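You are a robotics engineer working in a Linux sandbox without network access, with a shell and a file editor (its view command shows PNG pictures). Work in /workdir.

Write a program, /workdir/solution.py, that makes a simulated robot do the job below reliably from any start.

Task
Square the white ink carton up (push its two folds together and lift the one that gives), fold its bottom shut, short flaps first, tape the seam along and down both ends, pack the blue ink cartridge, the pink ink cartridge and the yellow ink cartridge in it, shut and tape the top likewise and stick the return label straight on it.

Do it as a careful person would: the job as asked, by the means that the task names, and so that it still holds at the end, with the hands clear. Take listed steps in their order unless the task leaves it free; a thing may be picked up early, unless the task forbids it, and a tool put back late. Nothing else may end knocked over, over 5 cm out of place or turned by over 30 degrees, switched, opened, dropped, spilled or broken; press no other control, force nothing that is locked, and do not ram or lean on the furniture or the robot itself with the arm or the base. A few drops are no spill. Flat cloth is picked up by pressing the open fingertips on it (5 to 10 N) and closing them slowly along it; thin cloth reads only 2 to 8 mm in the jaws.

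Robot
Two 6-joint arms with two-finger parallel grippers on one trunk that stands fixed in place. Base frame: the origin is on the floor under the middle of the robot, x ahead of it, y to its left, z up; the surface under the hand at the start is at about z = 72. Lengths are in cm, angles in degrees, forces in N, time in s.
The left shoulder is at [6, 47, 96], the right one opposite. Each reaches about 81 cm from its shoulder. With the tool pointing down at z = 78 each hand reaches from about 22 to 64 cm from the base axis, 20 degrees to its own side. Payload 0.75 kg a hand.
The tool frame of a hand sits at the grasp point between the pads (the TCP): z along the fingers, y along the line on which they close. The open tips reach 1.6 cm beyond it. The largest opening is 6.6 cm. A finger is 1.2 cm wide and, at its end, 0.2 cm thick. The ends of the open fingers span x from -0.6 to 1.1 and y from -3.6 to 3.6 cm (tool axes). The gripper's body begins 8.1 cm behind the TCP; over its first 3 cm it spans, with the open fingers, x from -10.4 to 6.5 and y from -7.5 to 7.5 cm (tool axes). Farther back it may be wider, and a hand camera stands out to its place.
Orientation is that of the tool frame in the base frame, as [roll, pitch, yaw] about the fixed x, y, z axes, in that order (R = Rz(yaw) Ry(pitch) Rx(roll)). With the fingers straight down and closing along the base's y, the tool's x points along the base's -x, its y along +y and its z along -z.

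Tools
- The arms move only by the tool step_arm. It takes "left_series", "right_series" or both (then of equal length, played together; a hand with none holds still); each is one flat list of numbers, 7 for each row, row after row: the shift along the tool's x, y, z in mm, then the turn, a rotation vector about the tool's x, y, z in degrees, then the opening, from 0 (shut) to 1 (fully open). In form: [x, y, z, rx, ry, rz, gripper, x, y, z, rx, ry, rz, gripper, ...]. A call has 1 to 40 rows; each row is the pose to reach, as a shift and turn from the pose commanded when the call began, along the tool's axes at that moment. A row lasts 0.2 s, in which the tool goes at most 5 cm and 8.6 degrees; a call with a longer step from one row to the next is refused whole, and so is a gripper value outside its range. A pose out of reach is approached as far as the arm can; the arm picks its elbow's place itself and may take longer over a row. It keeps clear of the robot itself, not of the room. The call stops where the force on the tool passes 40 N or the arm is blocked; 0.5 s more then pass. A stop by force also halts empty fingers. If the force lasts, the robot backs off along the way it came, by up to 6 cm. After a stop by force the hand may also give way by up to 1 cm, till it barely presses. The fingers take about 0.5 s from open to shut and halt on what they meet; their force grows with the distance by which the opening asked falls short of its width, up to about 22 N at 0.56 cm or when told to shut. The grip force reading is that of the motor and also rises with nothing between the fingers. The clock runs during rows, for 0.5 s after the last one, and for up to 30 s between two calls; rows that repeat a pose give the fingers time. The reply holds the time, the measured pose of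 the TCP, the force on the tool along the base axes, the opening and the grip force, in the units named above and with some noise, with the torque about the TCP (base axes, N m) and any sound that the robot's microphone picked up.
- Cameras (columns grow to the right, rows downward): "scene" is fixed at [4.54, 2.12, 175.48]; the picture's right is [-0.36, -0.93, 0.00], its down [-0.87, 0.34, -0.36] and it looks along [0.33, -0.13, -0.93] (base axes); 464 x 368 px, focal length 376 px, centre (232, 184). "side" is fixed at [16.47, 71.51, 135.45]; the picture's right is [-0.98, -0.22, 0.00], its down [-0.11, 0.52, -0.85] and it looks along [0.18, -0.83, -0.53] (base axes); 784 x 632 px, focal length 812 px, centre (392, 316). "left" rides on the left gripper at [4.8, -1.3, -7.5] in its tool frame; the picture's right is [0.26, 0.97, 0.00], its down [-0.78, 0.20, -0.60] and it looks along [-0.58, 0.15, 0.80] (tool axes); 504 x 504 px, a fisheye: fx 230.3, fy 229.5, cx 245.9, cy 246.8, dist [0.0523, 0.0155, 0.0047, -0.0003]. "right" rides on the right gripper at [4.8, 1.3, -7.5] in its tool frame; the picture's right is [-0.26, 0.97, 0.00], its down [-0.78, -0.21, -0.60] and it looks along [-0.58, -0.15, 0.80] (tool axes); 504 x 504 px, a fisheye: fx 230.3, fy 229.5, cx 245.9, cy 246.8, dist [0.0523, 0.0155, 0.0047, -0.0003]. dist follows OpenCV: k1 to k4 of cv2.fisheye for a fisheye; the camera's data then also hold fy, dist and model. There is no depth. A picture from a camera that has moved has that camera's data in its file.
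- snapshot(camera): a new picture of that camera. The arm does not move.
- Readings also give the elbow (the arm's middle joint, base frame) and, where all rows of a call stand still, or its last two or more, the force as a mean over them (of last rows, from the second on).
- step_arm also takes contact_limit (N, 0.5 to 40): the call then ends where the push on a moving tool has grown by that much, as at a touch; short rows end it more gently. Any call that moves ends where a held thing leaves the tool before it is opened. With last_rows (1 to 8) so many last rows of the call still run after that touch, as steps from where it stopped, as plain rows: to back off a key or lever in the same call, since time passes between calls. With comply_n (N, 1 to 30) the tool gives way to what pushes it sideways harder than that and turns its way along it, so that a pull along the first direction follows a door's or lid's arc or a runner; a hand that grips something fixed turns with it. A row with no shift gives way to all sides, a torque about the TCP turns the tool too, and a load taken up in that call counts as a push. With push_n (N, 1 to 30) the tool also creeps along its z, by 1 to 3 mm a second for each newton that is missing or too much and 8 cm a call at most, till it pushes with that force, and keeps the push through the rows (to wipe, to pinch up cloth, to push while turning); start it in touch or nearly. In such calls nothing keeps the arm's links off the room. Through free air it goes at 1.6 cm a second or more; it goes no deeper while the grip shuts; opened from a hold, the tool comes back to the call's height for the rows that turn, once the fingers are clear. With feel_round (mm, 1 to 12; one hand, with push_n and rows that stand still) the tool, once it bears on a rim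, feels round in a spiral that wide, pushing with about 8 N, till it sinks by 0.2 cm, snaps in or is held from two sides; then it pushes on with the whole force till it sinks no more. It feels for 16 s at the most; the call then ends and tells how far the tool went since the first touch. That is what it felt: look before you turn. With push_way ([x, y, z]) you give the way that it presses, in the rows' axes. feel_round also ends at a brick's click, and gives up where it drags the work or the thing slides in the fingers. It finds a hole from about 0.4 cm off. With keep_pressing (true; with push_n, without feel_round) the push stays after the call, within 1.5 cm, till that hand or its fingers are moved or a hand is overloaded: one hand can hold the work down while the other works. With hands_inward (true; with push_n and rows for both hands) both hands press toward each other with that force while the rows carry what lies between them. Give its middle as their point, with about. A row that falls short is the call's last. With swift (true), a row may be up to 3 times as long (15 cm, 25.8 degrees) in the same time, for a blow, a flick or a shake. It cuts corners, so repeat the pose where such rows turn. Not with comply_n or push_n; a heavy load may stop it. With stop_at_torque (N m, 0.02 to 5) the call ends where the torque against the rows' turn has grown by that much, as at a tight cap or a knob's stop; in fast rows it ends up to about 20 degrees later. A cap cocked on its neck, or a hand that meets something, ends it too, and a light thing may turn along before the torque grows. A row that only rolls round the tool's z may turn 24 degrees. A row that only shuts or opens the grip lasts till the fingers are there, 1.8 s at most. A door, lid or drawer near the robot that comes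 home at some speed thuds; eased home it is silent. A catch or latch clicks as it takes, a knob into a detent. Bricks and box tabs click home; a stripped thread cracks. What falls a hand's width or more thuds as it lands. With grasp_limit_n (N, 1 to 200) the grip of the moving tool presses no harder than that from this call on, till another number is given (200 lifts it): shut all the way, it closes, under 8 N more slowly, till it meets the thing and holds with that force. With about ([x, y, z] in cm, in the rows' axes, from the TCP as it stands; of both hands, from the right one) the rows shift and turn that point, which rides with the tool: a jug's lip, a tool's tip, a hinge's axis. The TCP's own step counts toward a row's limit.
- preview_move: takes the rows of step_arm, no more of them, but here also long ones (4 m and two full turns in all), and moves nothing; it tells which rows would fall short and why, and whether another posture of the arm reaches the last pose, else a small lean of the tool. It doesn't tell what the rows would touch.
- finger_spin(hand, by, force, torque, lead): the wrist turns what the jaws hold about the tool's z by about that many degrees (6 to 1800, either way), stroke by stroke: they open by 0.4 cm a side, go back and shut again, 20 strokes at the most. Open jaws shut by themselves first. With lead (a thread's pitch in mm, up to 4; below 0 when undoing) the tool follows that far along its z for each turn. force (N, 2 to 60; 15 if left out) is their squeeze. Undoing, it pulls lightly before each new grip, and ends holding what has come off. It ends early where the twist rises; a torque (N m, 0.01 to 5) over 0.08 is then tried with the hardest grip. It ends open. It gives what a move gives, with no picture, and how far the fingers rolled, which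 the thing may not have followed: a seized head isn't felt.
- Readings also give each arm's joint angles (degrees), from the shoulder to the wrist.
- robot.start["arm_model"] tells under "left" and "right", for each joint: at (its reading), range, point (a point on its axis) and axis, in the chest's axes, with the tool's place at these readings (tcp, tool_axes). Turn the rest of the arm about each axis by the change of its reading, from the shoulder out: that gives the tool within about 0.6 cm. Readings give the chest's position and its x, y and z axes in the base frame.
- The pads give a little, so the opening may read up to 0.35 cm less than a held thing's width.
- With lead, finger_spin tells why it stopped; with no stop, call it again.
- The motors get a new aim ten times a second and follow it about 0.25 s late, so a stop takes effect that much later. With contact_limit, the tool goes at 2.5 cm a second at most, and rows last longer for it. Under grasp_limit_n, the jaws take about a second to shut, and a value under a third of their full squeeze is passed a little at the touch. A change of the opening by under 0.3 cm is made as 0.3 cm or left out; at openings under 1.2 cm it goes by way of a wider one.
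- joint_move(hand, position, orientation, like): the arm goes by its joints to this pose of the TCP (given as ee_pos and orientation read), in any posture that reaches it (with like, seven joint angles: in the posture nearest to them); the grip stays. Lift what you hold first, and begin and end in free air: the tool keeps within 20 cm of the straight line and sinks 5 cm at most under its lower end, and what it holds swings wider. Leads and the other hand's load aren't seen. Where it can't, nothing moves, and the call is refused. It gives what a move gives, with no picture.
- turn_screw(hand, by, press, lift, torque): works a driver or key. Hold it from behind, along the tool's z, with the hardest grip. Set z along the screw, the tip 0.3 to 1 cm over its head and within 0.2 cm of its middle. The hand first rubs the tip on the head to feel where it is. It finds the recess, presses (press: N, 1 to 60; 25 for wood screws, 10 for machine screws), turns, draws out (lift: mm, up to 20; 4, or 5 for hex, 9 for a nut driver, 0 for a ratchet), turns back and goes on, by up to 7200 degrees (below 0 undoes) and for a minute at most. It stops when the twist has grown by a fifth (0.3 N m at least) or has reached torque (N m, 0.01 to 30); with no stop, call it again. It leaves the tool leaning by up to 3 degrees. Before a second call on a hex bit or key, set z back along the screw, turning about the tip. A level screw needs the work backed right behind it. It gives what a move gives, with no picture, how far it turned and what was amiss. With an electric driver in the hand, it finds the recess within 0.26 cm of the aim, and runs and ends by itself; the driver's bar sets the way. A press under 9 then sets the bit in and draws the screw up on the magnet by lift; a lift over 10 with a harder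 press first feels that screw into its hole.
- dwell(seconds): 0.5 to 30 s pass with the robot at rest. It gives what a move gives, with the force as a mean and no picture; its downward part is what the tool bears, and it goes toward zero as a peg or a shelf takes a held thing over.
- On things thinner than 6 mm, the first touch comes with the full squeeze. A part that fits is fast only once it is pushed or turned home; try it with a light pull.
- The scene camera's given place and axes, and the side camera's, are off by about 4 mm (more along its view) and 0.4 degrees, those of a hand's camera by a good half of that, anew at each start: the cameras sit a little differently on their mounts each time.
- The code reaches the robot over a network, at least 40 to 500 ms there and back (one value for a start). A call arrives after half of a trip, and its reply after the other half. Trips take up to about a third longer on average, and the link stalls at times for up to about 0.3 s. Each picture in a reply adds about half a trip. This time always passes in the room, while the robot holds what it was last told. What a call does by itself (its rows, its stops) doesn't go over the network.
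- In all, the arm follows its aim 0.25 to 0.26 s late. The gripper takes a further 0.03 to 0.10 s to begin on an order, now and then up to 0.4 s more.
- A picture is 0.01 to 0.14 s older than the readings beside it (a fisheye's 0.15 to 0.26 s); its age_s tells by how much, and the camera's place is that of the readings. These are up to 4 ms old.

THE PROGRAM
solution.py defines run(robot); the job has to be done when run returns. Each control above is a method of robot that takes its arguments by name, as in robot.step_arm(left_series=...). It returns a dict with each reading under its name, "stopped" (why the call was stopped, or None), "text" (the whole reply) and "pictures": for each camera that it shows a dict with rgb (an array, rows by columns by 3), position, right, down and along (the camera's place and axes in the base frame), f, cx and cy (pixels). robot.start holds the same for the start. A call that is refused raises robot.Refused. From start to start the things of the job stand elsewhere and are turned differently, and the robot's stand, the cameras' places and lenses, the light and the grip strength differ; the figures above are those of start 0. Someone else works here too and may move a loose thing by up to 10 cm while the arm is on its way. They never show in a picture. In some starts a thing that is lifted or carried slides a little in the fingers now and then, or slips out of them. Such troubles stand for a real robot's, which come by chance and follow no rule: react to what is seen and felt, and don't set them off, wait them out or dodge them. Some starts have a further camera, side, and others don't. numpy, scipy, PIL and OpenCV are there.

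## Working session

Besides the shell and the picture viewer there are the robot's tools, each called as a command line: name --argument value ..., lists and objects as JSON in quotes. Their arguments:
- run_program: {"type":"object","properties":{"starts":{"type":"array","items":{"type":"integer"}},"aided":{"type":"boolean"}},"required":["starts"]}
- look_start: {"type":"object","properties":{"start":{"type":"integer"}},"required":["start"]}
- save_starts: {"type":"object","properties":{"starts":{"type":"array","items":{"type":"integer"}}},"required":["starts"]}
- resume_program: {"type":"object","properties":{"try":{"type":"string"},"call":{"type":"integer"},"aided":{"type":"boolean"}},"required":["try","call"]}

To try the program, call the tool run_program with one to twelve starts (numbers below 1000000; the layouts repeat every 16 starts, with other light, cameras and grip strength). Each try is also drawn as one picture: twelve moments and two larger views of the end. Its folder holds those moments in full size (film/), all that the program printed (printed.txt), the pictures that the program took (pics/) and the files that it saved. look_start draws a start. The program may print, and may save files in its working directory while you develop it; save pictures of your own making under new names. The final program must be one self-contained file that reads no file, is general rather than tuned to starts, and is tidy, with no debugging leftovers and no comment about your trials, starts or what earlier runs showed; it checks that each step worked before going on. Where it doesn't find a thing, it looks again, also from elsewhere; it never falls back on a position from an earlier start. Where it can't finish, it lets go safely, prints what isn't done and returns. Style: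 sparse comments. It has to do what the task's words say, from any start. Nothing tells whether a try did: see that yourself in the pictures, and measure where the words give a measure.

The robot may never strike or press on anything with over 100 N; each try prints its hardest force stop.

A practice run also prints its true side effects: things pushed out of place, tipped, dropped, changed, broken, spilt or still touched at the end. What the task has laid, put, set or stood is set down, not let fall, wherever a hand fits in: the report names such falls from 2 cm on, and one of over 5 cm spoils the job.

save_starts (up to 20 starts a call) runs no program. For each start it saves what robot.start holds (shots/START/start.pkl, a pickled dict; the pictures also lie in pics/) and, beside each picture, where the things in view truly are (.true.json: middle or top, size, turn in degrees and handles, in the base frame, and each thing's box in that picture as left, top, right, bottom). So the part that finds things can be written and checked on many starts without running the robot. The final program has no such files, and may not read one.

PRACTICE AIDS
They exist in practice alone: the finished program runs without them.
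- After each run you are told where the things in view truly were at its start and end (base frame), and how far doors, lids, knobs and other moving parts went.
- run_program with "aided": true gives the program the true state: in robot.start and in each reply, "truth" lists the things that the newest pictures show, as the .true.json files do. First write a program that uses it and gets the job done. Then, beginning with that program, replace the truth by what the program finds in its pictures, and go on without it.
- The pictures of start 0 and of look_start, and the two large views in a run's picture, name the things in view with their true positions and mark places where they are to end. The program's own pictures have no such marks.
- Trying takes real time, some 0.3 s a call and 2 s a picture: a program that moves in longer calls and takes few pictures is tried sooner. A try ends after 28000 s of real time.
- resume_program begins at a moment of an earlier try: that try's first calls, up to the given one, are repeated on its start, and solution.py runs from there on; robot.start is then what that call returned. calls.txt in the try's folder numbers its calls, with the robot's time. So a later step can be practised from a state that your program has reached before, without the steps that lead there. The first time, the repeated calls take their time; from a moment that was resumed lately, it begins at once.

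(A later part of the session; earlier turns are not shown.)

```bash
cd /workdir; cat dev/rig.py
```

```text
NOTHING = np.zeros((0, 3))
SOFTNESS = np.array([0.33, 0.29, 0.16, 0.8, 0.5, 3])


def toward(azimuth, tilt, roll=0):
    """Fingers leaning from straight down toward an azimuth; at roll 0 the housing is on top."""
    return rot(Z, azimuth) @ rot(Y, -tilt) @ np.diag([-1., 1, -1]) @ rot(Z, roll)


def tip_pose(p, R, point=TIP):
    return pose(np.asarray(p, float) - R @ point, R)


def strain(hand, paths, near):
    """How badly an arm follows each of some paths of poses, and the joint angles to begin with."""
    Q, spare = postures(hand, paths)
    cost = (overrun(Q, 8) + 0.1 * overrun(Q, 30)).sum(-1).max(-1) / 3 + np.maximum(0, 25 - np.abs(Q[..., 4])).max(-1) / 15
    cost += (3 * np.maximum(0, 1.5 - spare) + 0.1 * np.maximum(0, 5 - spare)).max(-1)
    cost += 20 * (np.abs(np.diff(Q, axis=-2)) > 150).any((-1, -2)) + np.abs(Q[..., 0, :] - near).sum(-1) / 1000
    side = cost.argmin(0)
    return cost.min(0), np.where(side[..., None], Q[1, ..., 0, :], Q[0, ..., 0, :])


def best_joints(hand, path, near):
    """Joint angles for the first of some poses, in the posture that serves them all."""
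    path = path if isinstance(path, list) else [path]
    return strain(hand, np.array([blend(A, B, s) for A, B in zip(path, path[1:]) for s in (0, 0.25, 0.5, 0.75)] + path[-1:]), near)[1]


def choose(rig, options, make, boxes, opening=0, spared=4, dislike=None, margin=1.5, cargo=None):
    """The option whose paths of poses suit the arms best and leave the hands most room, and what it costs."""
    options = list(options)
    made = [make(*option) for option in options]
    paths = {hand: np.array([path[hand] for path in made]) for hand in made[0]}
    cost = sum(strain(hand, P, rig.arms[hand].aim)[0] for hand, P in paths.items())
    cost = cost + [dislike(*option) if dislike else 0 for option in options]
    skin = hull(opening, spared) if cargo is None else np.vstack([hull(opening, spared), cargo])
    best, least = 0, math.inf
    for batch in np.array_split(np.argsort(cost), math.ceil(len(cost) / 30)):
        if cost[batch[0]] >= least:
            break
        total = cost[batch]
        for P in paths.values():
            points = skin @ P[batch, :, :3, :3].swapaxes(-1, -2) + P[batch, :, None, :3, 3]
            room = np.array([clearance(points, box).min(-1) for box in boxes])
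            total = total + np.maximum(0, margin - room).max(0) + 3 * np.maximum(0, 0.4 - room).sum(0)
        if total.min() < least:
            best, least = batch[total.argmin()], total.min()
    explain(rig, make, options[best], least, made[best], boxes, skin)  #D
    return options[best], least


def overrun(q, margin=0):
    return np.maximum(0, np.maximum(LIMITS[:, 0] + margin - q, q - LIMITS[:, 1] + margin))


class Arm:
    def __init__(self, hand):
        self.hand = hand
        self.offset, self.bias = np.zeros(6), np.zeros(6)
        self.mount = np.eye(4)
        self.grip = 1.
        self.point, self.push = TIP, np.zeros(3)
        self.load_at, self.load = TIP, 0.
        self.cargo = NOTHING

    def read(self, reply):
        get = lambda key: reply[f'{self.hand}_{key}']
        self.reading = pose(get('ee_pos'), Rotation.from_euler('xyz', get('orientation'), degrees=True).as_matrix())
        self.angles = np.delete(get('joint angles'), 2) * MIRROR[self.hand]
        self.opening, self.force = get('opening'), np.array(get('force'))

    def restart(self):
        self.sent, self.aim, self.push = self.reading.copy(), self.q, np.zeros(3)

    @property
    def q(self):
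        return self.angles + self.offset

    @property
    def at(self):
        return chain(self.hand, self.q)[0] @ inverse(chain(self.hand, self.angles)[0]) @ self.reading

    @property
    def goal(self):
        return chain(self.hand, self.aim)[0]

    @property
    def tip(self):
        return apply(self.at, TIP)

    @property
    def lag(self):
        return apply(self.goal, TIP) - self.tip

    def boxes(self):
        tool, points, _ = chain(self.hand, self.q)
        links = [span([-4, -4, -3], [4, 4, 33], pose(a, aim(b - a, Y))) for a, b in zip(points[1:3], points[2:4])]
        return hand_boxes(tool) + links

    def command(self, q, sense, push):
        """The pose to ask for, so that the joints get to q against friction, droop, load and push."""
        T, points, axes = chain(self.hand, q)
        moments = np.cross(apply(T, self.point) - points, push) + np.cross(apply(T, self.load_at) - points, self.load * Z)
        give = SOFTNESS * (moments * axes).sum(1) / 100
        lever = np.linalg.norm((apply(T, [0, 0, -8]) - SHOULDER[self.hand])[:2]) / 30
        friction = np.array([0.15, 0.15 + 0.55 * lever, 0.39, 0.18, 0.25, 0.18])
        droop = np.array([-0.1, 0.85 - 0.8 * lever, -0.1, 0, 0, 0])
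        return chain(self.hand, q - self.offset + self.bias + droop + give + sense * friction)[0]


class Rig:
    def __init__(self, robot):
        self.robot = robot
        self.arms = {hand: Arm(hand) for hand in HANDS}
        self.left, self.right = self.arms.values()
        self.scene_fix = np.eye(4)
        self.things, self.held, self.doubted, self.home = {}, None, None, None
        self.sounds, self.count = [], collections.Counter()
        self.read(robot.start)
        for arm in self.arms.values():
            arm.restart()

    def read(self, reply):
        self.reply = reply
        self.sounds += re.findall(r'heard:(.*)', reply['text'])
        for arm in self.arms.values():
            arm.read(reply)
        return reply

    def plan(self, goals, speed, turn):
        """Joint rows through lists of goals: poses are reached in a line, joint angles by the joints."""
        rows = [{hand: self.arms[hand].aim for hand in goals}]
        for k in range(max(map(len, goals.values()))):
            first = rows[-1]
            ends = {hand: path[min(k, len(path) - 1)] for hand, path in goals.items()}
            starts = {hand: chain(hand, q)[0] for hand, q in first.items()}
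            done, stride = 0., 1.
            while done < 1 - 1e-9:
                stride = min(stride * 1.5, 1 - done)
                for _ in range(12):
                    row, load = {}, 0
                    for hand, end in ends.items():
                        last, s = rows[-1][hand], done + stride
                        if end.ndim == 1:
                            row[hand] = first[hand] + s * (end - first[hand])
                        else:
                            row[hand] = solve_joints(hand, blend(starts[hand], end, s), last)
                        shift, angle = gap(chain(hand, last)[0], chain(hand, row[hand])[0])
                        load = max(load, shift / speed, angle / turn, np.abs(row[hand] - last).max() / 13)
                    if load <= 1:
                        break
                    stride *= max(0.3, 0.97 / load)
                done += stride
                rows.append(row)
        return rows

    def go(self, speed=2.5, turn=6., hold=2, grip=None, ease=False, push=None, options=None, **goals):
        """Moves one hand or both; tells whether all of the way was gone. With ease the jaws move in step with it."""
        rows = self.plan({hand: g if isinstance(g, list) else [g] for hand, g in goals.items()}, speed, turn)
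        return self.follow(rows, hold, grip, ease, push, options)

    def follow(self, rows, hold=2, grip=None, ease=False, push=None, options=None):
        arms, moving = [self.arms[hand] for hand in rows[0]], len(rows) - 1
        changes = [(push or {}).get(arm.hand, arm.push) - arm.push for arm in arms]
        ramp = max(1, math.ceil(np.linalg.norm(changes, axis=1).max() / 4))
        rows += [rows[-1]] * (max(0, ramp - moving) + max(1, 2 * hold))
        senses, steps = np.zeros((len(arms), 6)), []
        for k, (last, row) in enumerate(zip(rows, rows[1:]), 1):
            senses = np.clip(senses + [(row[hand] - last[hand]) / 0.12 for hand in row], -1, 1) * (k < len(rows) - 1)
            steps.append([])
            for arm, sense, change in zip(arms, senses, changes):
                force = arm.push + change * min(1, k / ramp)
                opening = np.interp(k if ease else moving, [0, moving], [arm.grip, (grip or {}).get(arm.hand, arm.grip)])
                steps[-1].append((arm.command(row[arm.hand], sense, force), row[arm.hand], force, opening))
        return self.play(arms, steps, options or {})

    def play(self, arms, steps, options):
        """Sends steps of pose, joints, push and opening; goes on after stops that only tell of jaws losing touch."""
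        for _ in range(12):
            rows, last = [], [arm.sent for arm in arms]
            for step in steps:
                parts = 1 + int(np.max([np.divide(gap(T, end[0]), [4.8, 8.4]) for T, end in zip(last, step)]))
                rows += [[(blend(T, end[0], (i + 1) / parts), *end[1:]) for T, end in zip(last, step)] for i in range(parts)]
                last = [end[0] for end in step]
            series = {}
            for arm, column in zip(arms, zip(*rows[:40])):
                moves = [(inverse(arm.sent) @ T, opening) for T, _, _, opening in column]
                series[arm.hand + '_series'] = [round(float(v), 4) for D, opening in moves for v in (*D[:3, 3] * 10, *rotvec(D[:3, :3]), opening)]
            reply = self.read(self.robot.step_arm(**series, **options))
            short = re.search(r'out of reach.*?row (\d+)', reply['text'])
            slipped = re.search(r'stopped in row (\d+).*held thing left', reply['text'])
            done = int((slipped or short)[1]) if slipped or short else min(40, len(rows))
            for arm, reached in zip(arms, rows[done - 1]):
                arm.sent, arm.aim, arm.push, arm.grip = reached
                if reply['stopped']:
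                    arm.restart()
                elif np.abs(arm.q - arm.aim).max() > 25:
                    arm.aim = solve_joints(arm.hand, arm.goal, arm.q)
            if short or reply['stopped'] and not slipped:
                return False
            steps = rows[max(0, done - 2):] if slipped or reply['stopped'] else rows[done:]
            if not steps:
                return True
        return False

    def swing(self, grip=None, speed=3.5, **goals):
        """Goes by the joints, round what is in the way, to joint angles, a pose or the first of some poses."""
        ends = {hand: g if np.shape(g) == (6,) else best_joints(hand, g, self.arms[hand].aim) for hand, g in goals.items()}
        paths = {}
        for hand, end in ends.items():
            other = self.arms[HANDS[hand == 'left']]
            boxes = self.room()
            for q in (other.aim, ends.get(other.hand, other.aim)):
                boxes += hand_boxes(chain(other.hand, q)[0])
            paths[hand] = route(self.arms[hand], end, boxes)
        count = max(map(len, paths.values()))
        rows = self.plan({hand: path if len(path) == count else np.linspace(self.arms[hand].aim, path[0], count + 1)[1:] for hand, path in paths.items()}, speed, 7.5)
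        straight = lambda row: [hand for hand in row if abs(row[hand][4]) < 12]
        runs = [list(run) for _, run in itertools.groupby(rows, key=lambda row: bool(straight(row)))]
        for run, after in zip(runs, [*runs[1:], rows[-1:]]):
            if straight(run[0]):
                for hand in {hand for row in run for hand in straight(row)}:
                    self.cross(self.arms[hand], after[0][hand])
            elif not self.follow([{hand: self.arms[hand].aim for hand in paths}, *run], grip=grip):
                break
        if max(np.abs(self.arms[hand].q - end).max() for hand, end in ends.items()) > 12:
            raise Again('an arm did not get where it should')

    def cross(self, arm, q):
        """Near a straight wrist the arm can't follow poses, so it is led by its joints."""
        T = arm.command(q, 0, arm.push)
        try:
            self.read(self.robot.joint_move(hand=arm.hand, position=T[:3, 3].tolist(), like=np.insert((q - arm.offset) * MIRROR[arm.hand], 2, 0).tolist(),
                                            orientation=Rotation.from_matrix(T[:3, :3]).as_euler('xyz', degrees=True).tolist()))
            arm.sent, arm.aim = T, q
        except self.robot.Refused:
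            print('  !! refused')  #D
            self.go(**{arm.hand: q})

    def boxes(self, *but):
        return [thing.box() for name, thing in self.things.items() if name not in (*but, self.held)]

    def room(self, *but):
        return FURNITURE + self.boxes(*but)

    def wait(self, seconds):
        self.read(self.robot.dwell(seconds=seconds))

    def heard(self, sound):
        """How often a sound was heard since last asked."""
        count = sum(len(re.findall(r'\b' + sound, line)) for line in self.sounds)
        self.sounds = [line.replace(sound, '') for line in self.sounds]
        return count

    def jaws(self, wait=3, options=None, **openings):
        return self.go(hold=wait, grip=openings, options=options, **{hand: self.arms[hand].aim for hand in openings})

    def learn(self, *hands):
        """In free air: takes what the joints still lack as their bias."""
        for hand in hands:
            arm = self.arms[hand]
            if np.abs(arm.aim - arm.q).max() < 4:
                arm.bias, arm.aim = arm.bias + arm.aim - arm.q, arm.q

    def picture(self, camera):
        return self.placed(camera, self.robot.snapshot(camera=camera)['pictures'][camera])

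    def placed(self, name, picture):
        camera = Camera(picture)
        camera.name = name
        if name in HANDS:
            arm = self.arms[name]
            camera.angles = arm.angles
            camera.in_hand = inverse(chain(name, arm.angles)[0]) @ camera.T
            camera.T = chain(name, arm.q)[0] @ arm.mount @ camera.in_hand
        else:
            camera.T = camera.T @ self.scene_fix
        return camera


def hull(opening, spared=0):
    """Points on the surface of a hand, in its tool frame, save for so many cm of the fingertips."""
    points = [[0.35 + edge * (0.55 + 0.32 * back), side * (3.3 * opening + 0.2 + 0.38 * back), 1.6 - back]
              for back in np.arange(spared, 7.5, 1.2) for edge in (-1, 0, 1) for side in (-1, 1)]
    return np.vstack([points, *[box_points(box, 2.2) for box in HAND_PARTS]])


def clearance(points, box):
    frame, half = box
    outside = np.abs(apply(inverse(frame), points)) - half
    return (np.linalg.norm(np.maximum(outside, 0), axis=-1) + np.minimum(outside.max(-1), 0)).min(-1)


def span(low, high, frame=np.eye(4)):
    low, high = np.asarray(low, float), np.asarray(high, float)
    return frame @ pose((low + high) / 2), (high - low) / 2


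def box_points(box, step=4):
    frame, half = box
    grid = np.meshgrid(*[np.linspace(-h, h, 1 + math.ceil(2 * h / step)) for h in half])
    points = np.stack(grid, -1).reshape(-1, 3)
    return apply(frame, points[(np.abs(points) > half - 1e-6).any(1)])


FURNITURE = [span([-35, -70, 76.5], [15, 70, 83.5]), span([0, -150, 0], [150, 150, TABLE]), span([-35, -36, 83.5], [15, 36, 97])]
HAND_PARTS = [span([-2.7, -7.6, -10.2], [2, 7.6, -7.4]), span([-11, -2.2, -13.5], [-4, 2.2, -9]), span([4.3, -2.2, -10], [6.5, 2.2, -7]),
              span([-2, -2, -22], [2, 2, -12])]
HAND_BOXES = [span([-2, -4, -7], [2.5, 4, 1.6]), span([-11, -7.5, -14], [6.5, 7.5, -7]), span([-3, -3, -25], [3, 3, -14])]


def hand_boxes(T):
    return [(T @ frame, half) for frame, half in HAND_BOXES]


def bodies(hand, Q, points):
    """Where points of a hand, and its forearm, are at many sets of joint angles."""
    Q = np.atleast_2d(Q)
    turned = lambda axes, *angles: Rotation.from_euler(axes, np.column_stack(angles), degrees=True).as_matrix()
    elbow = SHOULDER[hand] + turned('ZY', Q[:, 0], Q[:, 1] + CRANK)[..., 2] * UPPER
    fore = turned('ZY', Q[:, 0], Q[:, 1] + Q[:, 2] - 90)
    tool = fore @ turned('XYX', *Q[:, 3:].T) @ TOOL_AT_ZERO
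    tcp = elbow + fore[..., 0] * FORE + tool[..., 2] * HAND
    sleeve = np.array([[x, y, z] for x in (12, 18, 24, 30) for y in (-2.5, 2.5) for z in (-2.5, 2.5)])
    return np.concatenate([points @ tool.transpose(0, 2, 1) + tcp[:, None], sleeve @ fore.transpose(0, 2, 1) + elbow[:, None]], 1)


def route(arm, end, boxes, margin=2.5):
    """Joint angles by way of which an arm gets to others with the most room."""
    start, points = arm.aim, np.vstack([hull(arm.grip)[::2], arm.cargo])
    room = lambda P: np.array([clearance(P, box) for box in boxes])
    rims = bodies(arm.hand, [start, end], points)
    at_rims = room(rims)

    def lack(path):
        Q = np.vstack([np.linspace(a, b, 2 + int(np.abs(b - a).max() / 5)) for a, b in zip([start, *path], path)])
        P = bodies(arm.hand, Q, points)
        away = np.linalg.norm(P[:, None] - rims, axis=-1).max(-1)
        needed = np.minimum(margin, (at_rims[:, None] - 0.3 + 0.1 * away).min(-1))
        return (needed - room(P)).max()

    random = np.random.default_rng(0)
    best, least = [end], lack([end])
    for reach in (8, 16, 28, 45):
        vias = start + (end - start) * random.uniform([0, 0.5], [0.5, 1], (50, 2))[..., None]
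        vias += reach * (random.normal(size=(50, 2, 6)) * [0.5, 0.4, 0.5, 0.3, 0.6, 0.3] + [0, -0.8, 0, 0, 0, 0])
        paths = [[*np.clip(via, LIMITS[:, 0] + 8, LIMITS[:, 1] - 8), end] for via in vias]
        for path in sorted(paths, key=lambda path: np.abs(np.diff([start, *path], axis=0)).max(1).sum()):
            if least <= 0:
                return best
            if (found := lack(path)) < least:
                best, least = path, found
    print('  !! no route', arm.hand, least)  #D
    return best
```

```bash
cd /workdir; cat dev/things.py; cat dev/see.py
```

```text
HALF, CARD, FLAP, LENGTH = np.array([11.15, 7.68]), 0.35, 7.5, 12.55
RIM = {'down': 17.4, 'up': 9.95}
WORKING, FOLDING, CLEAR = np.array([[42., -9, 143], [40, -6.5, 128], [49.5, 6, 0]])
SPOT = WORKING[:2]
OTHER = {'left': 'right', 'right': 'left', 'short': 'long', 'long': 'short'}
FACING = {'left': np.eye(4), 'right': pose(R=rot(Z, 180))}
ORIENTATIONS = [(azimuth, tilt, roll) for azimuth in range(0, 360, 15) for tilt in (0, 13, 22, 31, 40, 50, 60)
                for roll in range(0, 360, 30) if tilt or not roll]
KINDS, WIDTH = ('short', 'long'), {'short': HALF[1], 'long': HALF[0]}
CARTRIDGE, LABEL = np.array([1.5, 4.5, 2.6]), np.array([5.7, 3.8])
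COLOURS = ('blue', 'pink', 'yellow')
CARTRIDGES = [colour + ' cartridge' for colour in COLOURS]


class Failed(Exception):
    pass


    """A step is to be begun anew."""


class Thing:
    """Something that stands or lies on the table, placed by x, y, yaw and perhaps further numbers."""
    height, spread, yaws, marks, view = TABLE, [3, 3, 8], range(0, 360, 15), 0, None

    def __init__(self, x, y, yaw):
        self.numbers, self.frame = np.array([x, y, yaw]), placed(x, y, self.height, yaw)

    def at(self, numbers):
        return type(self)(*numbers)

    def box(self):
        return self.frame @ self.body[0], self.body[1]

    def solids(self):
        return [corners(self.box())]

    def cover(self):
        return [self.box()]

    def seen(self, view):
        return view.pale

    def guesses(self):
        return [self.numbers]

    def found(self, rig, view, wide=False):
        """The thing as a view shows it, near this place or anywhere; None if it doesn't."""
        known = view.free(rig, [box for name in set(self.hiders) & set(rig.things) - {self.name, rig.held} for box in rig.things[name].cover()])
        starts = [[*x[:2], yaw, *x[3:]] for x in self.guesses() for yaw in (self.yaws if wide else x[2] + np.array([0, -10, 10]))]
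        seen = closed(self.seen(view) * known, view.pixels(self.marks / 2))
        area, quality, x = view.locate(seen, known, lambda x: self.at(x).solids(), starts, self.spread, 45 if wide else 12)
        thing = self.at(x)
        thing.view, thing.area = view, area
        thing.quality = rig.fitted = quality  #D
        return thing if quality > 0.5 else None


class Leaflet(Thing):
    name, yaws, hiders = 'leaflet', range(-30, 31, 15), ()
    body = span([0, -21.1, 0], [0.3, 21.1, 29.7], pose(R=rot(Y, 30)))


class Label(Thing):
    """The label on its feeder, x from its free end into the feeder."""
    name, height, yaws, marks, hiders = 'label', 79.5, range(-60, 61, 15), 2, ('leaflet', 'carton')
    body = span([-5.7, -6, -7.5], [8.6, 6, 0])

    def at(self, numbers):
        return Label(*numbers[:2], wrap(numbers[2], 180))

    def solids(self):
        return [corners(span([*-LABEL, 0], [*LABEL, 0], self.frame))]

    def seen(self, view):
        return view.pale * ramp(view.bright, 0.55, 0.85)


class Gun(Thing):
    """The lying tape gun; its frame is in the roller, x away from the handle."""
    name, height, hiders = 'gun', 74.9, ('leaflet', 'carton')
    body = span([-29.5, -1.2, -2.9], [1.2, 11.3, 2.9])

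    def solids(self):
        return [apply(self.frame, part) for part in GUN_BLUE]

    def cover(self):
        return [span([-29.4, 2, -1.5], [-15, 8, 1.5], self.frame), span([-15.5, 1, -2.6], [-5.5, 11, 2.6], self.frame), span([-6, -1, -2.6], [1, 4, 2.6], self.frame)]

    def seen(self, view):
        return view.tints['blue']


class Cartridge(Thing):
    height, yaws, marks, body = TABLE + CARTRIDGE[2], range(0, 180, 20), 0.8, span(-CARTRIDGE, CARTRIDGE)
    hiders = ('leaflet', 'label', 'carton', 'gun', *CARTRIDGES)

    def __init__(self, colour, *numbers):
        super().__init__(*numbers)
        self.colour, self.name = colour, colour + ' cartridge'

    def at(self, numbers):
        return Cartridge(self.colour, *numbers)

    def seen(self, view):
        own = view.tints[self.colour]
        rest = np.maximum(view.pale, ramp(-view.bright, -0.36, -0.26)) * (1 + own - sum(view.tints.values()))
        return np.maximum(own, rest * grown(blur(own, 1) > 0.4, view.pixels(3)))


class Flat(Thing):
    """The lying carton: its frame is under the middle of the wall that stays on the table, x along the folds."""
    name, spread, yaws, hiders = 'carton', [3, 3, 8, 12], range(-45, 46, 9), ('leaflet', 'label', 'gun', *CARTRIDGES)

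    def __init__(self, x, y, yaw, skew=2.):
        super().__init__(x, y, yaw)
        self.numbers, self.skew = np.array([x, y, yaw, skew]), abs(skew)

    def rise(self, skew=None):
        return np.array([0, -15 * cos(skew or self.skew), 0.35 + 15 * sin(skew or self.skew)])

    def box(self):
        return span([-LENGTH, self.rise()[1] - 11.2, 0], [LENGTH, 11.2, self.rise()[2] + CARD], self.frame)

    def solids(self):
        wall = corners(span([-LENGTH, -11.1, 0], [LENGTH, 11.1, CARD]))
        return [apply(self.frame, np.vstack([wall, wall + self.rise()]))]

    def guesses(self):
        return [[*self.numbers[:3], skew] for skew in (self.skew, 2, 35)]


class Carton(Thing):
    """The standing carton: its frame lies level with the short flaps' hinges, x toward the left hand's end."""
    name, yaws, hiders = 'carton', range(10, 190, 6), Flat.hiders

    def __init__(self, way, x, y, yaw, skew=90., *angles):
        self.way, self.middle, self.yaw, self.skew = way, np.array([x, y]), wrap(yaw - 100, 180) + 100, skew
        self.frame = placed(x, y, TABLE + RIM[way], self.yaw)
        self.bent = dict(zip(itertools.product(HANDS, KINDS), angles or [0] * 4))

    @property
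    def numbers(self):
        return np.array([*self.middle, self.yaw, self.skew, *self.bent.values()])

    @property
    def spread(self):
        return [3, 3, 8, 10 if self.way == 'down' else 3, *[0.05 if angle > 89 or abs(angle) < 1 else 12 for angle in self.bent.values()]]

    @property
    def marks(self):
        return 10 * (min(self.bent.values()) > 89)

    def at(self, numbers):
        return Carton(self.way, *numbers, *self.numbers[len(numbers):])

    def bend(self, **angles):
        self.bent.update({(hand, kind): angle for hand in HANDS for kind, angle in angles.items()})

    def hinge(self, hand, kind):
        """A flap's frame: x out of the carton, y along the hinge."""
        if kind == 'short':
            return self.frame @ FACING[hand] @ placed(HALF[0], 0, 0, self.skew - 90)
        side = -1 if self.yaw > 90 else 1
        return self.frame @ FACING[hand] @ placed(side * HALF[1] * cos(self.skew), side * HALF[1] * sin(self.skew), 0.4, side * 90)

    def flaps(self, *kinds):
        return [span([-CARD / 2, -WIDTH[kind], 0], [CARD / 2, WIDTH[kind], FLAP], self.hinge(hand, kind) @ pose(R=rot(Y, -angle)))
                for (hand, kind), angle in self.bent.items() if kind in kinds]

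    def walls(self):
        return [span([-CARD / 2, -WIDTH[kind], -RIM[self.way]], [CARD / 2, WIDTH[kind], 0], self.hinge(hand, kind)) for hand, kind in self.bent]

    def cover(self):
        return self.walls() + self.flaps(*KINDS)

    def solids(self):
        parts = [corners(box) for box in self.cover()]
        return parts + [np.vstack(parts[:4])] * (self.way == 'up')

    def box(self, flaps=True):
        out = 0.3 + flaps * FLAP * sin(-min(0, *self.bent.values()))
        above = flaps * (1 + FLAP * cos(min(90, *map(abs, self.bent.values()))))
        half = HALF * [1, sin(self.skew)] + [HALF[1] * abs(cos(self.skew)) + out, out]
        return span([*-half, -RIM[self.way]], [*half, above], self.frame)

    def beyond(self, hand, kind):
        """The other hand's half of the room."""
        return span([-40, -40, -20], [-WIDTH[OTHER[kind]] - 0.7, 40, 40], self.hinge(hand, kind))

    def guesses(self):
        return [self.numbers + np.eye(8)[3] * self.spread[3] * more for more in (0, -1, 1, -2, 2)]


LOOKOUTS = [np.array([waist, -8, 92, 0, 88, roll]) for waist, roll in ((20, 0), (45, 90), (0, -90))]


def views(rig):
    """Views of the table: with the arms out of the way, then from the hands."""
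    rig.swing(**PARKED)
    yield View(rig.picture('scene'))
    for angles in LOOKOUTS:
        rig.swing(**{hand: angles * MIRROR[hand] for hand in HANDS})
        yield from (View(rig.picture(hand)) for hand in HANDS)


def find(rig, *guesses):
    """Looks for a thing, which may be as any of the guesses has it, and notes where the others are now."""
    name = guesses[0].name
    rig.things[name] = guesses[0]
    for view in views(rig):
        for wide in (False, True):
            if fits := [thing for guess in guesses if (thing := guess.found(rig, view, wide))]:
                rig.things[name] = thing = max(fits, key=lambda thing: thing.area)
                for other in rig.things.values() if view.camera.name == 'scene' else ():
                    rig.things[other.name] = other is not thing and other.found(rig, view) or other
                report(rig, 'find', thing, guesses[0], wide)  #D
                return thing
            print('  !! not found', name, view.camera.name, wide, rig.fitted)  #D
    raise Failed(f'the {name} is not to be seen')


def apart(a, b):
    return np.linalg.norm(a.numbers[:2] - b.numbers[:2]) > 1.3 or abs(wrap(a.numbers[2] - b.numbers[2], 180)) > 8


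def confirm(rig, thing, camera='scene'):
    """Makes sure that a thing was not moved while the hands were on their way."""
    doubted, rig.doubted = rig.doubted, None
    if not doubted or doubted.name != thing.name or apart(doubted, thing):
        seen = thing.found(rig, View(rig.picture(camera)))
        report(rig, 'confirm', seen, thing, camera)  #D
        if not seen or apart(seen, thing):
            rig.doubted, rig.things[thing.name] = thing, seen or thing
            raise Again(f'the {thing.name} has moved')


def approach(rig, thing, opening, camera='scene', **paths):
    rig.swing(**paths, grip={hand: opening for hand in paths})
    rig.learn(*paths)
    confirm(rig, thing, camera)


def survey(rig):
    if not (calibrate(rig) or calibrate(rig)):
        raise Failed('the arms and cameras do not agree')
    view = next(views(rig))
    rig.table, middle = see_table(view), (45, 0, 0)
    for guess in (Leaflet(95, 0, 0), Flat(*middle), Label(50, 30, 0), Gun(60, -40, 0), *[Cartridge(colour, 45, -25, 0) for colour in COLOURS]):
        rig.things[guess.name] = guess.found(rig, view, wide=True) or find(rig, guess)
        report(rig, 'survey', rig.things[guess.name], guess, '')  #D
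    return True


def ramp(values, low, high):
    return np.clip((values - low) / (high - low), 0, 1).astype(np.float32)


def corners(box):
    frame, half = box
    return apply(frame, half * list(itertools.product((-1, 1), repeat=3)))


def disc(x, y, radius, *heights):
    return np.array([[x + radius * cos(a), y + radius * sin(a), z] for a in range(0, 360, 12) for z in heights])


def outline(camera, solids):
    """Points on the joint outline of convex solids, and points just ahead of them, as weights on all their corners."""
    points, total = np.vstack(solids), sum(map(len, solids))
    view = apply(inverse(camera.T), points)
    flat, pixels = (1000 * view[:, :2] / view[:, 2:]).astype(np.float32), camera.project(points)
    firsts = np.cumsum([0, *map(len, solids)])
    hulls = [first + cv2.convexHull(flat[first:last], returnPoints=False).ravel() for first, last in zip(firsts, firsts[1:])]
    here, ahead = [], []
    for rim in hulls:
        for i, j in zip(rim, np.roll(rim, -1)):
            count = round(np.linalg.norm(pixels[i] - pixels[j]) / 2.5)
            a, b = np.eye(1, total, i)[0], np.eye(1, total, j)[0]
            for t in (np.arange(count) + 0.5) / max(count, 1):
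                p = (a + t * (b - a)) @ view
                if all(other is rim or cv2.pointPolygonTest(flat[other], tuple(1000 * p[:2] / p[2]), True) < -1 for other in hulls):
                    here.append(a + t * (b - a))
                    ahead.append(a + (t + 0.01) * (b - a))
    return np.array(here), np.array(ahead)


def fit_outline(camera, likeness, solids, start, spread, searches=(6, 3, 2, 2)):
    """Adjusts the numbers that place some solids till these cover what is bright; gives also the share of outline found."""
    x = start = np.asarray(start, float)
    for search in searches:
        here, ahead = outline(camera, solids(x))
        seen = lambda weights, x: camera.project(weights @ np.vstack(solids(x)))
        pixels = seen(here, x)
        normals = (seen(ahead, x) - pixels) @ [[0, -1], [1, 0]]
        normals /= np.linalg.norm(normals, axis=1, keepdims=True)
        steps = np.arange(-search - 1.5, search + 1.6, 0.25)
        across = (pixels[:, None] + steps[:, None] * normals[:, None]).astype(np.float32)
        profiles = cv2.remap(likeness, across[..., 0], across[..., 1], cv2.INTER_LINEAR, borderValue=math.nan)
        drops = np.nan_to_num(sum(profiles[:, k:k - 12] - profiles[:, 12 - k:len(steps) - k] for k in range(5)) / 5)
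        best = (drops * (1 - 0.25 * (steps[6:-6] / search)**2)).argmax(1)
        weights = ramp(drops.max(1), 0.15, 0.5)
        targets = pixels + steps[6 + best, None] * normals
        errors = lambda x: ((seen(here, x) - targets) * normals).sum(1)
        x = least_squares(lambda x: np.r_[weights * errors(x), *[(x - start) / spread / 3] * 9], x, loss='cauchy', f_scale=search / 4, x_scale=spread, max_nfev=12).x
    return x, np.mean(weights * (np.abs(errors(x)) < 1.2))


def coolness(camera):
    """High for blue, zero for grey and low for wood and tape; unknown outside a fisheye's circle."""
    r, g, b = cv2.split(blur(camera.rgb.astype(np.float32), 0.7))
    ratio = (b - r) / (b + r + 15)
    if camera.dist is not None:
        ratio[np.hypot(*(np.indices(r.shape) - camera.centre[::-1, None, None])) > camera.bent(1.09) * camera.focal[1]] = math.nan
    return ratio


def rounded(box, radius):
    frame, half = box
    return np.vstack([corners((frame, half - radius * (1 - unit(way)))) for way in itertools.product((0, 1), repeat=3) if any(way)])


ROLLER = 1.2
GUN_BLUE = [rounded(span([-29.4, 2.16, -1.4], [-16.35, 4.3, 1.5]), 0.4), disc(-10.54, 5.95, 3.67, 2.52)]


def see_held_gun(rig, *droops):
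    """The gun's frame, which lies in its roller, in the tool's, and its droop; the handle turns, slides and twists between the pads."""
    camera, tool = rig.picture('right'), rig.right.at
    hold = lambda x: pose([0.35, x[1], 0.5], rot(Y, -x[0]) @ rot(Z, x[2]) @ rot(X, x[3] + 180)) @ pose([x[4], -3.25, x[5]])
    solids, likeness = lambda x: [apply(tool @ hold(x), part) for part in GUN_BLUE], coolness(camera)
    x, share = max((fit_outline(camera, likeness, solids, [droop, 0, 0, 0, 18.8, 1.5], [10, 0.2, 4, 3, 0.5, 0.5], (40, 25, 12, 6, 3, 2))
                    for droop in droops), key=lambda fit: fit[1])
    rig.fitted = np.r_[x, share]  #D
    return hold(x), x[0]
```

```bash
cd /workdir; cat dev/dbg.py; cat dev/e54.py; cat dev/e51.py; cat dev/go.sh; cat dev/show.sh
```

```text
import pickle, builtins, os, time
T0 = time.time()
np.set_printoptions(precision=2, suppress=True, linewidth=200)
_out = open('out.txt', 'w')
def print(*a, **k):
    builtins.print(*a, **k, file=_out, flush=True)
_Rig = Rig
class Rig(_Rig):
    calls = -1
    ignore = ()
    has_side = False
    quiet = False
    last_truth = {}
    def read(self, r):
        self.calls += 1
        with open('replies.txt', 'a') as f: f.write('#%d\n' % self.calls + r['text'] + '\n\n')
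        extra = [l[:170] for l in r['text'].split('\n') if l and not re.match(r'(left|right)_|chest|stops so far|time_s|(left|right) joints allow|picture|heard: (rip|snap)', l)]
        if extra and self.calls: print('  !!', self.calls, extra)
        return super().read(r)
    def plan(self, goals, speed, turn):
        rows = super().plan(goals, speed, turn)
        for h in goals:
            Q = np.array([r[h] for r in rows])
            if overrun(Q).any(): print('  !! limits', h, Q.min(0), Q.max(0))
            P = np.array([apply(chain(h, q)[0], hull(self.arms[h].grip)) for q in Q])
            boxes = {'platform': (pose([-10, 0, 80]), np.array([25, 70, 3.5]))}
            c = clearance(P, boxes['platform'])
            if c.min() < 0.3: print('  !! near platform', h, '%.1f' % c.min())
        return rows
    def snap(self, cam, tag):
        r = self.robot.snapshot(camera=cam)
        p = r['pictures'][cam]
        self.calls += 1
        self.last_truth = r
        pickle.dump(dict(cam=self.placed(cam, p).__dict__, pic=p, at={h: a.at for h, a in self.arms.items()}, q={h: a.q for h, a in self.arms.items()}, truth=r.get('truth')), open(f'{tag}_{cam}.pkl', 'wb'))
        cv2.imwrite(f'{tag}_{cam}.png', p['rgb'][..., ::-1])
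        return r
    def picture(self, cam):
        return self.placed(cam, self.snap(cam, 'p%03d' % (self.calls + 1))['pictures'][cam])
    def save(self, tag):
        more = {k: v for k, v in self.__dict__.items() if k not in ('robot', 'arms', 'left', 'right', 'reply', 'last_truth', 'things', 'home', 'doubted')}
        pack = lambda t: t and (type(t).__name__, {k: v for k, v in t.__dict__.items() if k != 'view'})
        pickle.dump(dict(arms={h: dict(a.__dict__) for h, a in self.arms.items()}, more=more, things={n: pack(t) for n, t in self.things.items()},
                         home=pack(self.home), doubted=pack(self.doubted)), open(f'ck_{self.calls}.pkl', 'wb'))
        print('ck', tag, self.calls, 't', round(self.reply['time_s']), 'real', round(time.time() - T0))
    def load(self, path):
        d = pickle.load(open('/workdir/runs/' + path, 'rb'))
        for h, a in self.arms.items():
            for k in set(d['arms'][h]) - {'reading', 'angles', 'opening', 'force'}: setattr(a, k, d['arms'][h][k])
        self.__dict__.update(d['more'])
        def unpack(p):
            if p:
                t = object.__new__(globals()[p[0]]); t.__dict__.update(p[1]); return t
        self.things = {n: unpack(p) for n, p in d['things'].items()}
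        self.home, self.doubted = unpack(d['home']), unpack(d['doubted'])
        return self
SHORT = {'left wall': 'LW', 'right wall': 'RW', 'back wall': 'BW', 'left bottom flap': 'lb', 'right bottom flap': 'rb', 'front bottom flap': 'fb', 'back bottom flap': 'bb', 'left top flap': 'lt', 'right top flap': 'rt', 'front top flap': 'ft', 'back top flap': 'bt'}
def state(r):
    s = ''
    for t in sorted(r.get('truth') or [], key=lambda t: t['name']):
        n = t['name'].replace('white ink carton', '').strip()
        if n in SHORT and round(t['now']) and n not in ('back wall', 'right wall'): s += ' %s=%d' % (SHORT[n], round(t['now']))
        elif n == '': s += ' C=%s/%d/%d' % (t['centre'], t['yaw'], t['tilt'])
    return s
def rep(rig, tag, cam=None, hands=HANDS, frame=np.eye(4)):
    r = rig.reply
    for c in (cam or '').split(): r = rig.snap(c, tag)
    f = lambda v, n=1: ','.join('%.*f' % (n, x) for x in v)
    print(tag, *['%s %s lag %s F %s |' % (h[0], f(apply(inverse(frame), rig.arms[h].tip)), f(rig.arms[h].lag @ frame[:3, :3]), f(rig.arms[h].force, 0)) for h in hands], state(r))
def thing(r, name):
    for t in r['truth']:
        if t['name'] == name: return t
def gun_in_tool(rig, r):
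    t = thing(r, 'blue tape gun')
    c, h = apply(inverse(rig.right.at), [t['centre'], t['handles'][0]])
    side = np.sign(c[1] - h[1])
    d = c - h
    u = unit([d[0], 0, d[2]])
    v = side * Y
    R = np.column_stack([u, v, np.cross(u, v)])
    a = math.degrees(math.atan2(d @ v, d @ u) - math.atan2(1.75, 9.35))
    R = R @ rot(Z, a)
    return pose(c - R @ [-13.75, 5.1, 0], R)
def trace(rig, tag, cam='scene'):
    if rig.quiet: cam = ''
    cam = ' '.join(c for c in cam.split() if c != 'side' or rig.has_side)
    rep(rig, '%03d%s' % (rig.calls, tag.replace(' ', '')), cam)
def report(rig, what, thing, guess, how):
    if thing is None: return print('  !!', what, guess.name, 'not seen %.2f' % rig.fitted)
    print(what, 'q%.2f' % thing.quality, compare(rig.last_truth.get('truth'), thing), '| off', ','.join('%.1f' % v for v in thing.numbers[:3] - guess.numbers[:3]), how or '')
def run_steps(rig, first=0, last=99):
    if not first: rig.has_side = 'side' in rig.robot.start['pictures']
    for k, (name, step, rounds) in enumerate(STEPS):
        if first <= k <= last:
            print('####', k, name)
            rig.step = k
            try: persist(rig, step, rounds)
            except Failed as why: return print('FAILED', why)
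            rig.save('after %d' % k)
def seam_report(seam, goal, push):
    rig = seam.rig
    G = inverse(seam.frame) @ rig.right.at @ seam.hold
    f = lambda v, n=1: ','.join('%.*f' % (n, x) for x in v)
    print(' %d %s p%s at %s ang %.0f,%.0f,%.0f' % (rig.calls, f(goal), f(push[::2], 0), f(seam.at), math.degrees(math.atan2(-G[0, 0], -G[2, 0])), math.degrees(math.asin(G[1, 0])), math.degrees(math.asin(G[1, 1]))),
          'lag', f(seam.lag), 'fit', f(rig.fitted[[0, 2, 3]], 0), f(rig.fitted[4:6]), '%.2f' % rig.fitted[6], 'o%.2f F' % rig.right.opening, f(rig.right.force @ seam.frame[:3, :3], 0), *''.join(rig.sounds).replace(',', '').split())
def peek(rig):
    """Pictures of both end walls."""
    carton = rig.things['carton']
    for hand in HANDS:
        F = carton.frame @ FACING[hand]
        def stages(d, az, tilt, roll):
            R = toward(az, tilt, roll)
            return {hand: [F @ tip_pose([11 + d, 0, 9], R)]}
        look = lambda d, az, tilt, roll: 5 * (1 - toward(az, tilt, roll) @ [-0.58, 0, 0.8] @ unit([-d, 0, -18]))
        option, cost = choose(rig, itertools.product((9, 12), range(0, 360, 30), (0, 20, 40), range(0, 360, 30)), stages, rig.room(), 1, dislike=look)
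        rig.swing(**stages(*option), grip={hand: 1})
        rig.snap(hand, '%03dpeek' % rig.calls)
        rig.swing(**PARKED)
def run(robot):
    rig = Rig(robot).load('078_start0/ck_232.pkl')
    carton = rig.things['carton']
    end = HALF[0] + CARD / 2 + ROLLER
    seam = Seam(rig, carton)
    carton.bend(short=90, long=90)
    L = -30
    rig.swing(right=[seam.pose([x, 0, z], lean) for x, z, lean in ((-end - 3, 6, -15), (-end, -5, L), (0, ROLLER, 15), (end, 0, 54), (end, -5, 56))], speed=2.5)
    rig.learn('right')
    seam.look(seam.droop)
    for force in (4, 5, 6, 7.5, 9):
        seam.hover(-end - 0.5, -5.2, L)
        seam.roll(-end, -5.2, L, force * X, sideways=0)
        seam.roll(-end, -5.2, L, force * X, sideways=0.3)
        if abs(seam.at[1]) < 0.8 and any([seam.roll(-end, z, L, force * X + Z, sideways=0.6) for z in (-3.8, -2.3)]):
            break
    seam.roll(-end, -0.8, L, force * X + Z, sideways=0.6)
    seam.hover(-10.6, 1.9, 5, via=[(-end - 0.6, -0.4, L), (-end - 0.3, 2, -15)])
    rig.save('top')
    seam.roll(-10.6, ROLLER, 5, -5 * Z, sideways=0)
    seam.roll(-7.6, ROLLER, 5, X - 5 * Z, sideways=1)
    seam.roll(-4.6, ROLLER, 8, X - 5 * Z, sideways=1)
    top = Carton('up', *WORKING)
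    seam.frame = shifted(top.frame, 0.52 * Z)
    for d in (47, 37, 27):
        seam.hold = pose([0.35, 0, 0.5], rot(Y, -d) @ rot(X, 180)) @ pose([18.7, -3.25, 1.45])
        path = [seam.pose([x, 0, z], lean) for x, z, lean in ((-4, 12, 10), (0, 12, 25), (10, 12, 30), (end + 1, 6, 52), *[(end, z, 52) for z in (2, 0, -2, -4, -5, -6)], (end, -5, 56), (end, -5, 60))]
        rows = [inverse(rig.right.sent) @ T for T in path]
        r = robot.preview_move(right_series=[float(v) for D in rows for v in (*D[:3, 3] * 10, *rotvec(D[:3, :3]), 0)])
        print(d, r['text'][-420:], [apply(T, [0, 0, -HAND]).round(0) for T in path[-5:]])
def run(robot):
    for k, n in ((1, 8), (2, 6), (3, 4), (4, 3), (5, 9), (6, 4), (7, 4), (8, 3)):
        STEPS[k] = (*STEPS[k][:2], n)
    run_steps(Rig(robot), 0, 8)
#!/bin/bash
cd /workdir; cat dev/lib.py dev/rig.py dev/calib.py dev/see.py dev/find.py dev/things.py dev/job.py dev/dbg.py dev/explain.py dev/truth.py "$@" > solution.py; python3 -m py_compile solution.py
# show.sh run-dir from-pattern [to-pattern]: compact out.txt
sed -n "/$2/,/${3:-zzzz}/p" /workdir/runs/$1/out.txt | grep -vE "^survey|^ \[|^\{|^confirm|^ck round" | sed -E 's/ \| off .*//; s/,nan//g' | cut -c1-${W:-180}
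```

```bash
cd /workdir; cat runs/081_start0/out.txt | cut -c1-170 | head -50; echo; grep -E "^ [0-9]+ " runs/079_start0/out.txt | cut -c1-170 | head -50
```

```text
 237 -13.0,-5.2,-30.0 p0,0 at -12.9,-0.1,-4.9 ang -30,0,1 lag -0.1,-0.1,-0.4 fit 47,-0,0 18.6,1.4 0.25 o2.19 F 5,5,-6
 239 -12.5,-5.2,-30.0 p4,0 at -12.6,-0.1,-5.5 ang -30,1,1 lag -0.4,-0.0,-0.3 fit 47,-1,-0 18.6,1.4 0.26 o2.19 F 1,4,-6 rip
 241 -12.5,-5.2,-30.0 p4,0 at -12.6,0.1,-5.7 ang -29,1,1 lag -0.4,-0.2,-0.0 fit 47,-3,-0 18.6,1.4 0.25 o2.19 F -2,2,-6
 243 -12.5,-3.8,-30.0 p4,1 at -12.6,0.3,-3.8 ang -29,1,0 lag -0.4,-0.3,-0.4 fit 46,-4,-1 18.7,1.4 0.25 o2.24 F 1,5,-7
 245 -12.5,-2.3,-30.0 p4,1 at -12.6,0.2,-2.6 ang -29,1,-0 lag -0.4,-0.1,-0.4 fit 46,-6,-1 18.7,1.4 0.26 o2.30 F -9,-6,-2
 247 -13.0,-5.2,-30.0 p0,0 at -13.0,-0.2,-5.3 ang -31,-1,1 lag -0.2,-0.3,-0.2 fit 47,-5,-1 18.7,1.4 0.25 o2.27 F 5,5,-6
 249 -12.5,-5.2,-30.0 p5,0 at -12.6,-0.1,-5.1 ang -30,1,0 lag -0.5,-0.5,-0.4 fit 47,-5,-1 18.7,1.4 0.25 o2.27 F -5,0,-5
 251 -12.5,-5.2,-30.0 p5,0 at -12.6,-0.0,-6.0 ang -29,1,0 lag -0.3,-0.4,0.0 fit 47,-7,-2 18.8,1.4 0.25 o2.32 F -0,4,-6
 253 -12.5,-3.8,-30.0 p5,1 at -12.6,1.2,-3.3 ang -29,4,-5 lag -0.4,-0.2,-0.6 fit 44,-8,-6 18.7,1.5 0.25 o2.32 F -4,0,-5 rip
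 255 -12.5,-2.3,-30.0 p5,1 at -12.6,1.1,-2.9 ang -30,2,-1 lag -0.2,-0.3,-0.1 fit 42,-8,-8 18.7,1.5 0.25 o2.35 F -6,-0,-5
 257 -12.5,-0.8,-30.0 p5,1 at -12.5,0.6,-0.8 ang -30,0,0 lag -0.0,-0.4,-0.1 fit 43,-8,-8 18.8,1.5 0.26 o2.35 F -10,-5,-3 rip
 259 -10.6,1.9,5.0 p0,0 at -9.5,-0.8,2.4 ang 2,-1,3 lag 0.1,-0.1,-0.5 fit 43,-4,-5 18.8,1.5 0.22 o2.24 F -0,-0,-5
 261 -10.6,1.9,5.0 p0,0 at -10.3,-0.1,1.9 ang 5,-0,1 lag 0.1,-0.1,-0.4 fit 43,-3,-4 18.8,1.5 0.21 o2.24 F -1,-1,-3
ck top 261 t 644 real 111
 263 -10.6,1.2,5.0 p-0,-5 at -10.3,0.1,1.5 ang 5,1,1 lag 0.0,-0.5,0.3 fit 44,-2,-3 18.8,1.5 0.21 o2.21 F 2,1,-5
 265 -7.6,1.2,5.0 p1,-5 at -7.4,-0.3,1.0 ang 5,1,1 lag -0.0,-0.3,0.4 fit 44,-2,-3 18.9,1.5 0.20 o2.21 F -3,-6,0
 267 -4.6,1.2,8.0 p1,-5 at -4.5,-0.1,1.1 ang 8,0,1 lag -0.1,-0.2,-0.0 fit 44,-2,-3 18.9,1.5 0.19 o2.21 F -1,-4,-1
47 right hand would fall short: row 4, 5, 6, 7, 8, 9, 10, 11, 12 (row 4: the arm would meet the other arm; short by 11.4 cm and 18.0 degrees; another posture of the arm r
37 right hand would fall short: row 4, 5, 6, 7, 8, 9, 10, 11, 12 (row 4: the arm would meet the other arm; short by 11.4 cm and 18.0 degrees; another posture of the arm r
27 right hand would fall short: row 4, 5, 6, 7, 8, 9, 10, 11, 12 (row 4: the arm would meet the other arm; short by 11.5 cm and 18.0 degrees; another posture of the arm r

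 237 -13.5,-5.2,-15.0 p0,0 at -13.7,-0.5,-5.3 ang -15,-0,-1 lag 0.1,0.5,0.1 fit 47,-0,0 18.6,1.4 0.23 o2.19 F -1,-1,-5
 239 -13.5,-5.2,-15.0 p0,0 at -13.3,0.3,-5.5 ang -16,1,-1 lag -0.0,0.2,0.5 fit 47,-0,0 18.6,1.4 0.22 o2.19 F 4,4,-7
 241 -13.5,-5.2,-15.0 p0,0 at -13.6,-0.1,-5.1 ang -16,0,-0 lag 0.0,0.2,0.3 fit 47,-0,0 18.6,1.4 0.22 o2.19 F 3,3,-6
 243 -12.5,-5.1,-15.0 p3,0 at -12.7,-0.4,-4.8 ang -17,0,-0 lag -0.8,0.5,0.0 fit 47,-0,0 18.6,1.4 0.22 o2.19 F -1,-1,-4
 245 -12.5,-4.8,-15.0 p4,0 at -12.7,-0.3,-5.3 ang -15,0,-0 lag -0.3,0.5,0.4 fit 47,-1,-0 18.6,1.4 0.22 o2.19 F -5,-3,-4
 247 -12.5,-5.3,-15.0 p5,0 at -12.7,-0.1,-5.5 ang -15,1,-0 lag -0.5,0.3,0.4 fit 47,-3,-0 18.7,1.4 0.22 o2.21 F -3,-1,-5
 249 -12.5,-5.5,-15.0 p6,0 at -12.7,0.0,-5.7 ang -14,1,-1 lag -0.8,0.4,0.1 fit 46,-6,-1 18.7,1.4 0.22 o2.30 F -3,2,-5
 251 -12.5,-5.7,-15.0 p7,0 at -12.7,1.0,-5.9 ang -14,2,-5 lag -0.7,0.2,0.1 fit 45,-8,-4 18.7,1.5 0.22 o2.35 F -4,-0,-5
 253 -12.5,-5.9,-15.0 p8,0 at -12.6,2.1,-6.2 ang -15,4,-5 lag -0.9,0.3,0.2 fit 42,-10,-8 18.7,1.5 0.23 o2.46 F -3,4,-7
 255 -12.5,-3.8,-15.0 p8,1 at -12.6,2.4,-4.1 ang -15,2,-3 lag -0.6,0.4,0.3 fit 40,-12,-11 18.8,1.5 0.23 o2.54 F -5,1,-6
 257 -12.5,-2.3,-15.0 p8,1 at -12.5,2.5,-2.5 ang -15,1,-2 lag -0.3,0.3,0.4 fit 40,-13,-12 18.8,1.5 0.22 o2.59 F -9,-2,-5
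 259 -12.5,-0.8,-15.0 p8,1 at -12.5,2.4,-1.0 ang -15,1,-2 lag -0.4,0.4,0.4 fit 39,-14,-13 18.8,1.5 0.21 o2.67 F -7,-2,-6
 263 -10.6,1.9,-8.0 p0,0 at -8.8,-0.8,2.8 ang -16,-1,3 lag 0.3,0.4,0.3 fit 39,-7,-9 19.0,1.5 0.22 o2.27 F -0,0,-5 rip
 265 -10.6,1.9,-8.0 p0,0 at -10.4,-0.1,2.1 ang -9,0,-0 lag 0.2,0.5,0.2 fit 39,-6,-9 18.9,1.5 0.20 o2.27 F -0,-1,-5
 267 -10.6,1.2,-8.0 p-0,-6 at -10.7,0.1,1.0 ang -9,1,0 lag 0.4,0.3,1.1 fit 39,-6,-9 18.9,1.5 0.20 o2.27 F -0,-1,-1
 269 -7.6,1.2,-3.7 p1,-6 at -4.6,1.7,1.2 ang -12,9,6 lag -0.1,0.4,0.7 fit 30,0,-2 19.0,1.2 0.20 o2.19 F -1,-3,-1 rip rip
 271 -4.6,1.2,1.7 p1,-6 at -4.6,0.6,0.7 ang 4,1,0 lag -0.5,0.8,0.3 fit 29,-2,-1 19.1,1.4 0.17 o2.19 F -1,-2,0
 276 -1.6,1.2,7.1 p1,-6 at -0.8,0.4,1.1 ang 2,2,0 lag -0.4,0.9,-0.0 fit 28,2,-1 18.9,1.3 0.17 o2.19 F -2,-1,4 rip
 278 1.4,1.2,12.5 p1,-6 at 1.1,0.4,1.1 ang 13,1,1 lag -0.1,0.7,0.0 fit 27,2,-0 18.8,1.4 0.16 o2.19 F -0,0,1 rip
 280 4.4,1.2,17.9 p1,-6 at 3.4,-0.2,1.1 ang 20,0,1 lag 0.3,0.8,0.1 fit 27,0,0 18.9,1.4 0.15 o2.19 F -1,0,-0 rip
 282 7.4,1.2,23.3 p1,-6 at 7.5,-0.0,1.1 ang 25,0,1 lag 0.1,0.9,-0.0 fit 27,-0,0 18.9,1.3 0.15 o2.19 F 0,-1,3 rip
 284 10.4,1.2,28.0 p1,-6 at 10.7,0.0,1.2 ang 29,-0,1 lag -0.2,1.0,-0.0 fit 27,-0,-0 18.9,1.4 0.15 o2.19 F 0,-3,2 rip rip
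 286 13.3,-1.5,56.0 p0,0 at 13.2,0.1,-1.7 ang 57,-0,3 lag -0.1,0.7,0.0 fit 27,-0,0 19.0,1.4 0.15 o2.19 F -0,-1,-5
 288 12.5,-1.7,56.0 p-3,-0 at 12.6,0.2,-1.4 ang 58,1,2 lag 0.7,0.6,-0.3 fit 27,0,1 18.9,1.3 0.15 o2.19 F -2,2,-4
 290 12.5,-1.4,56.0 p-4,-0 at 12.6,-0.0,-1.9 ang 56,0,3 lag 0.4,0.7,-0.1 fit 27,2,2 18.9,1.4 0.14 o2.19 F 5,-4,-4
 292 12.5,-1.9,56.0 p-5,-0 at 12.6,0.0,-2.0 ang 56,0,3 lag 0.5,0.8,-0.5 fit 27,4,2 18.9,1.4 0.13 o2.21 F 5,-3,-4
 294 12.5,-2.8,56.0 p-5,-1 at 12.8,0.0,-3.9 ang 55,0,2 lag 0.5,0.8,-0.1 fit 27,7,3 18.9,1.6 0.12 o2.27 F 4,-2,-5
 296 12.5,-4.1,56.0 p-5,-1 at 12.7,0.0,-4.3 ang 57,0,3 lag 0.3,0.9,-0.2 fit 27,7,4 19.0,1.5 0.13 o2.30 F 3,0,-4 rip
 298 12.5,-5.4,56.0 p-5,-1 at 12.8,-0.2,-5.5 ang 57,-1,2 lag 0.1,1.1,-0.2 fit 27,8,4 18.9,1.6 0.12 o2.30 F 3,2,-3
 302 12.5,-5.5,46.0 p-4,-0 at 12.8,-0.0,-5.6 ang 48,0,2 lag 0.0,1.0,-0.1 fit 27,8,4 18.9,1.6 0.11 o2.32 F 5,-2,-3
 304 12.5,-5.6,38.0 p-4,-0 at 13.1,0.6,-5.8 ang 38,2,2 lag 0.1,1.2,-0.1 fit 24,10,4 19.0,1.4 0.10 o2.32 F 7,-2,-4 snap
```

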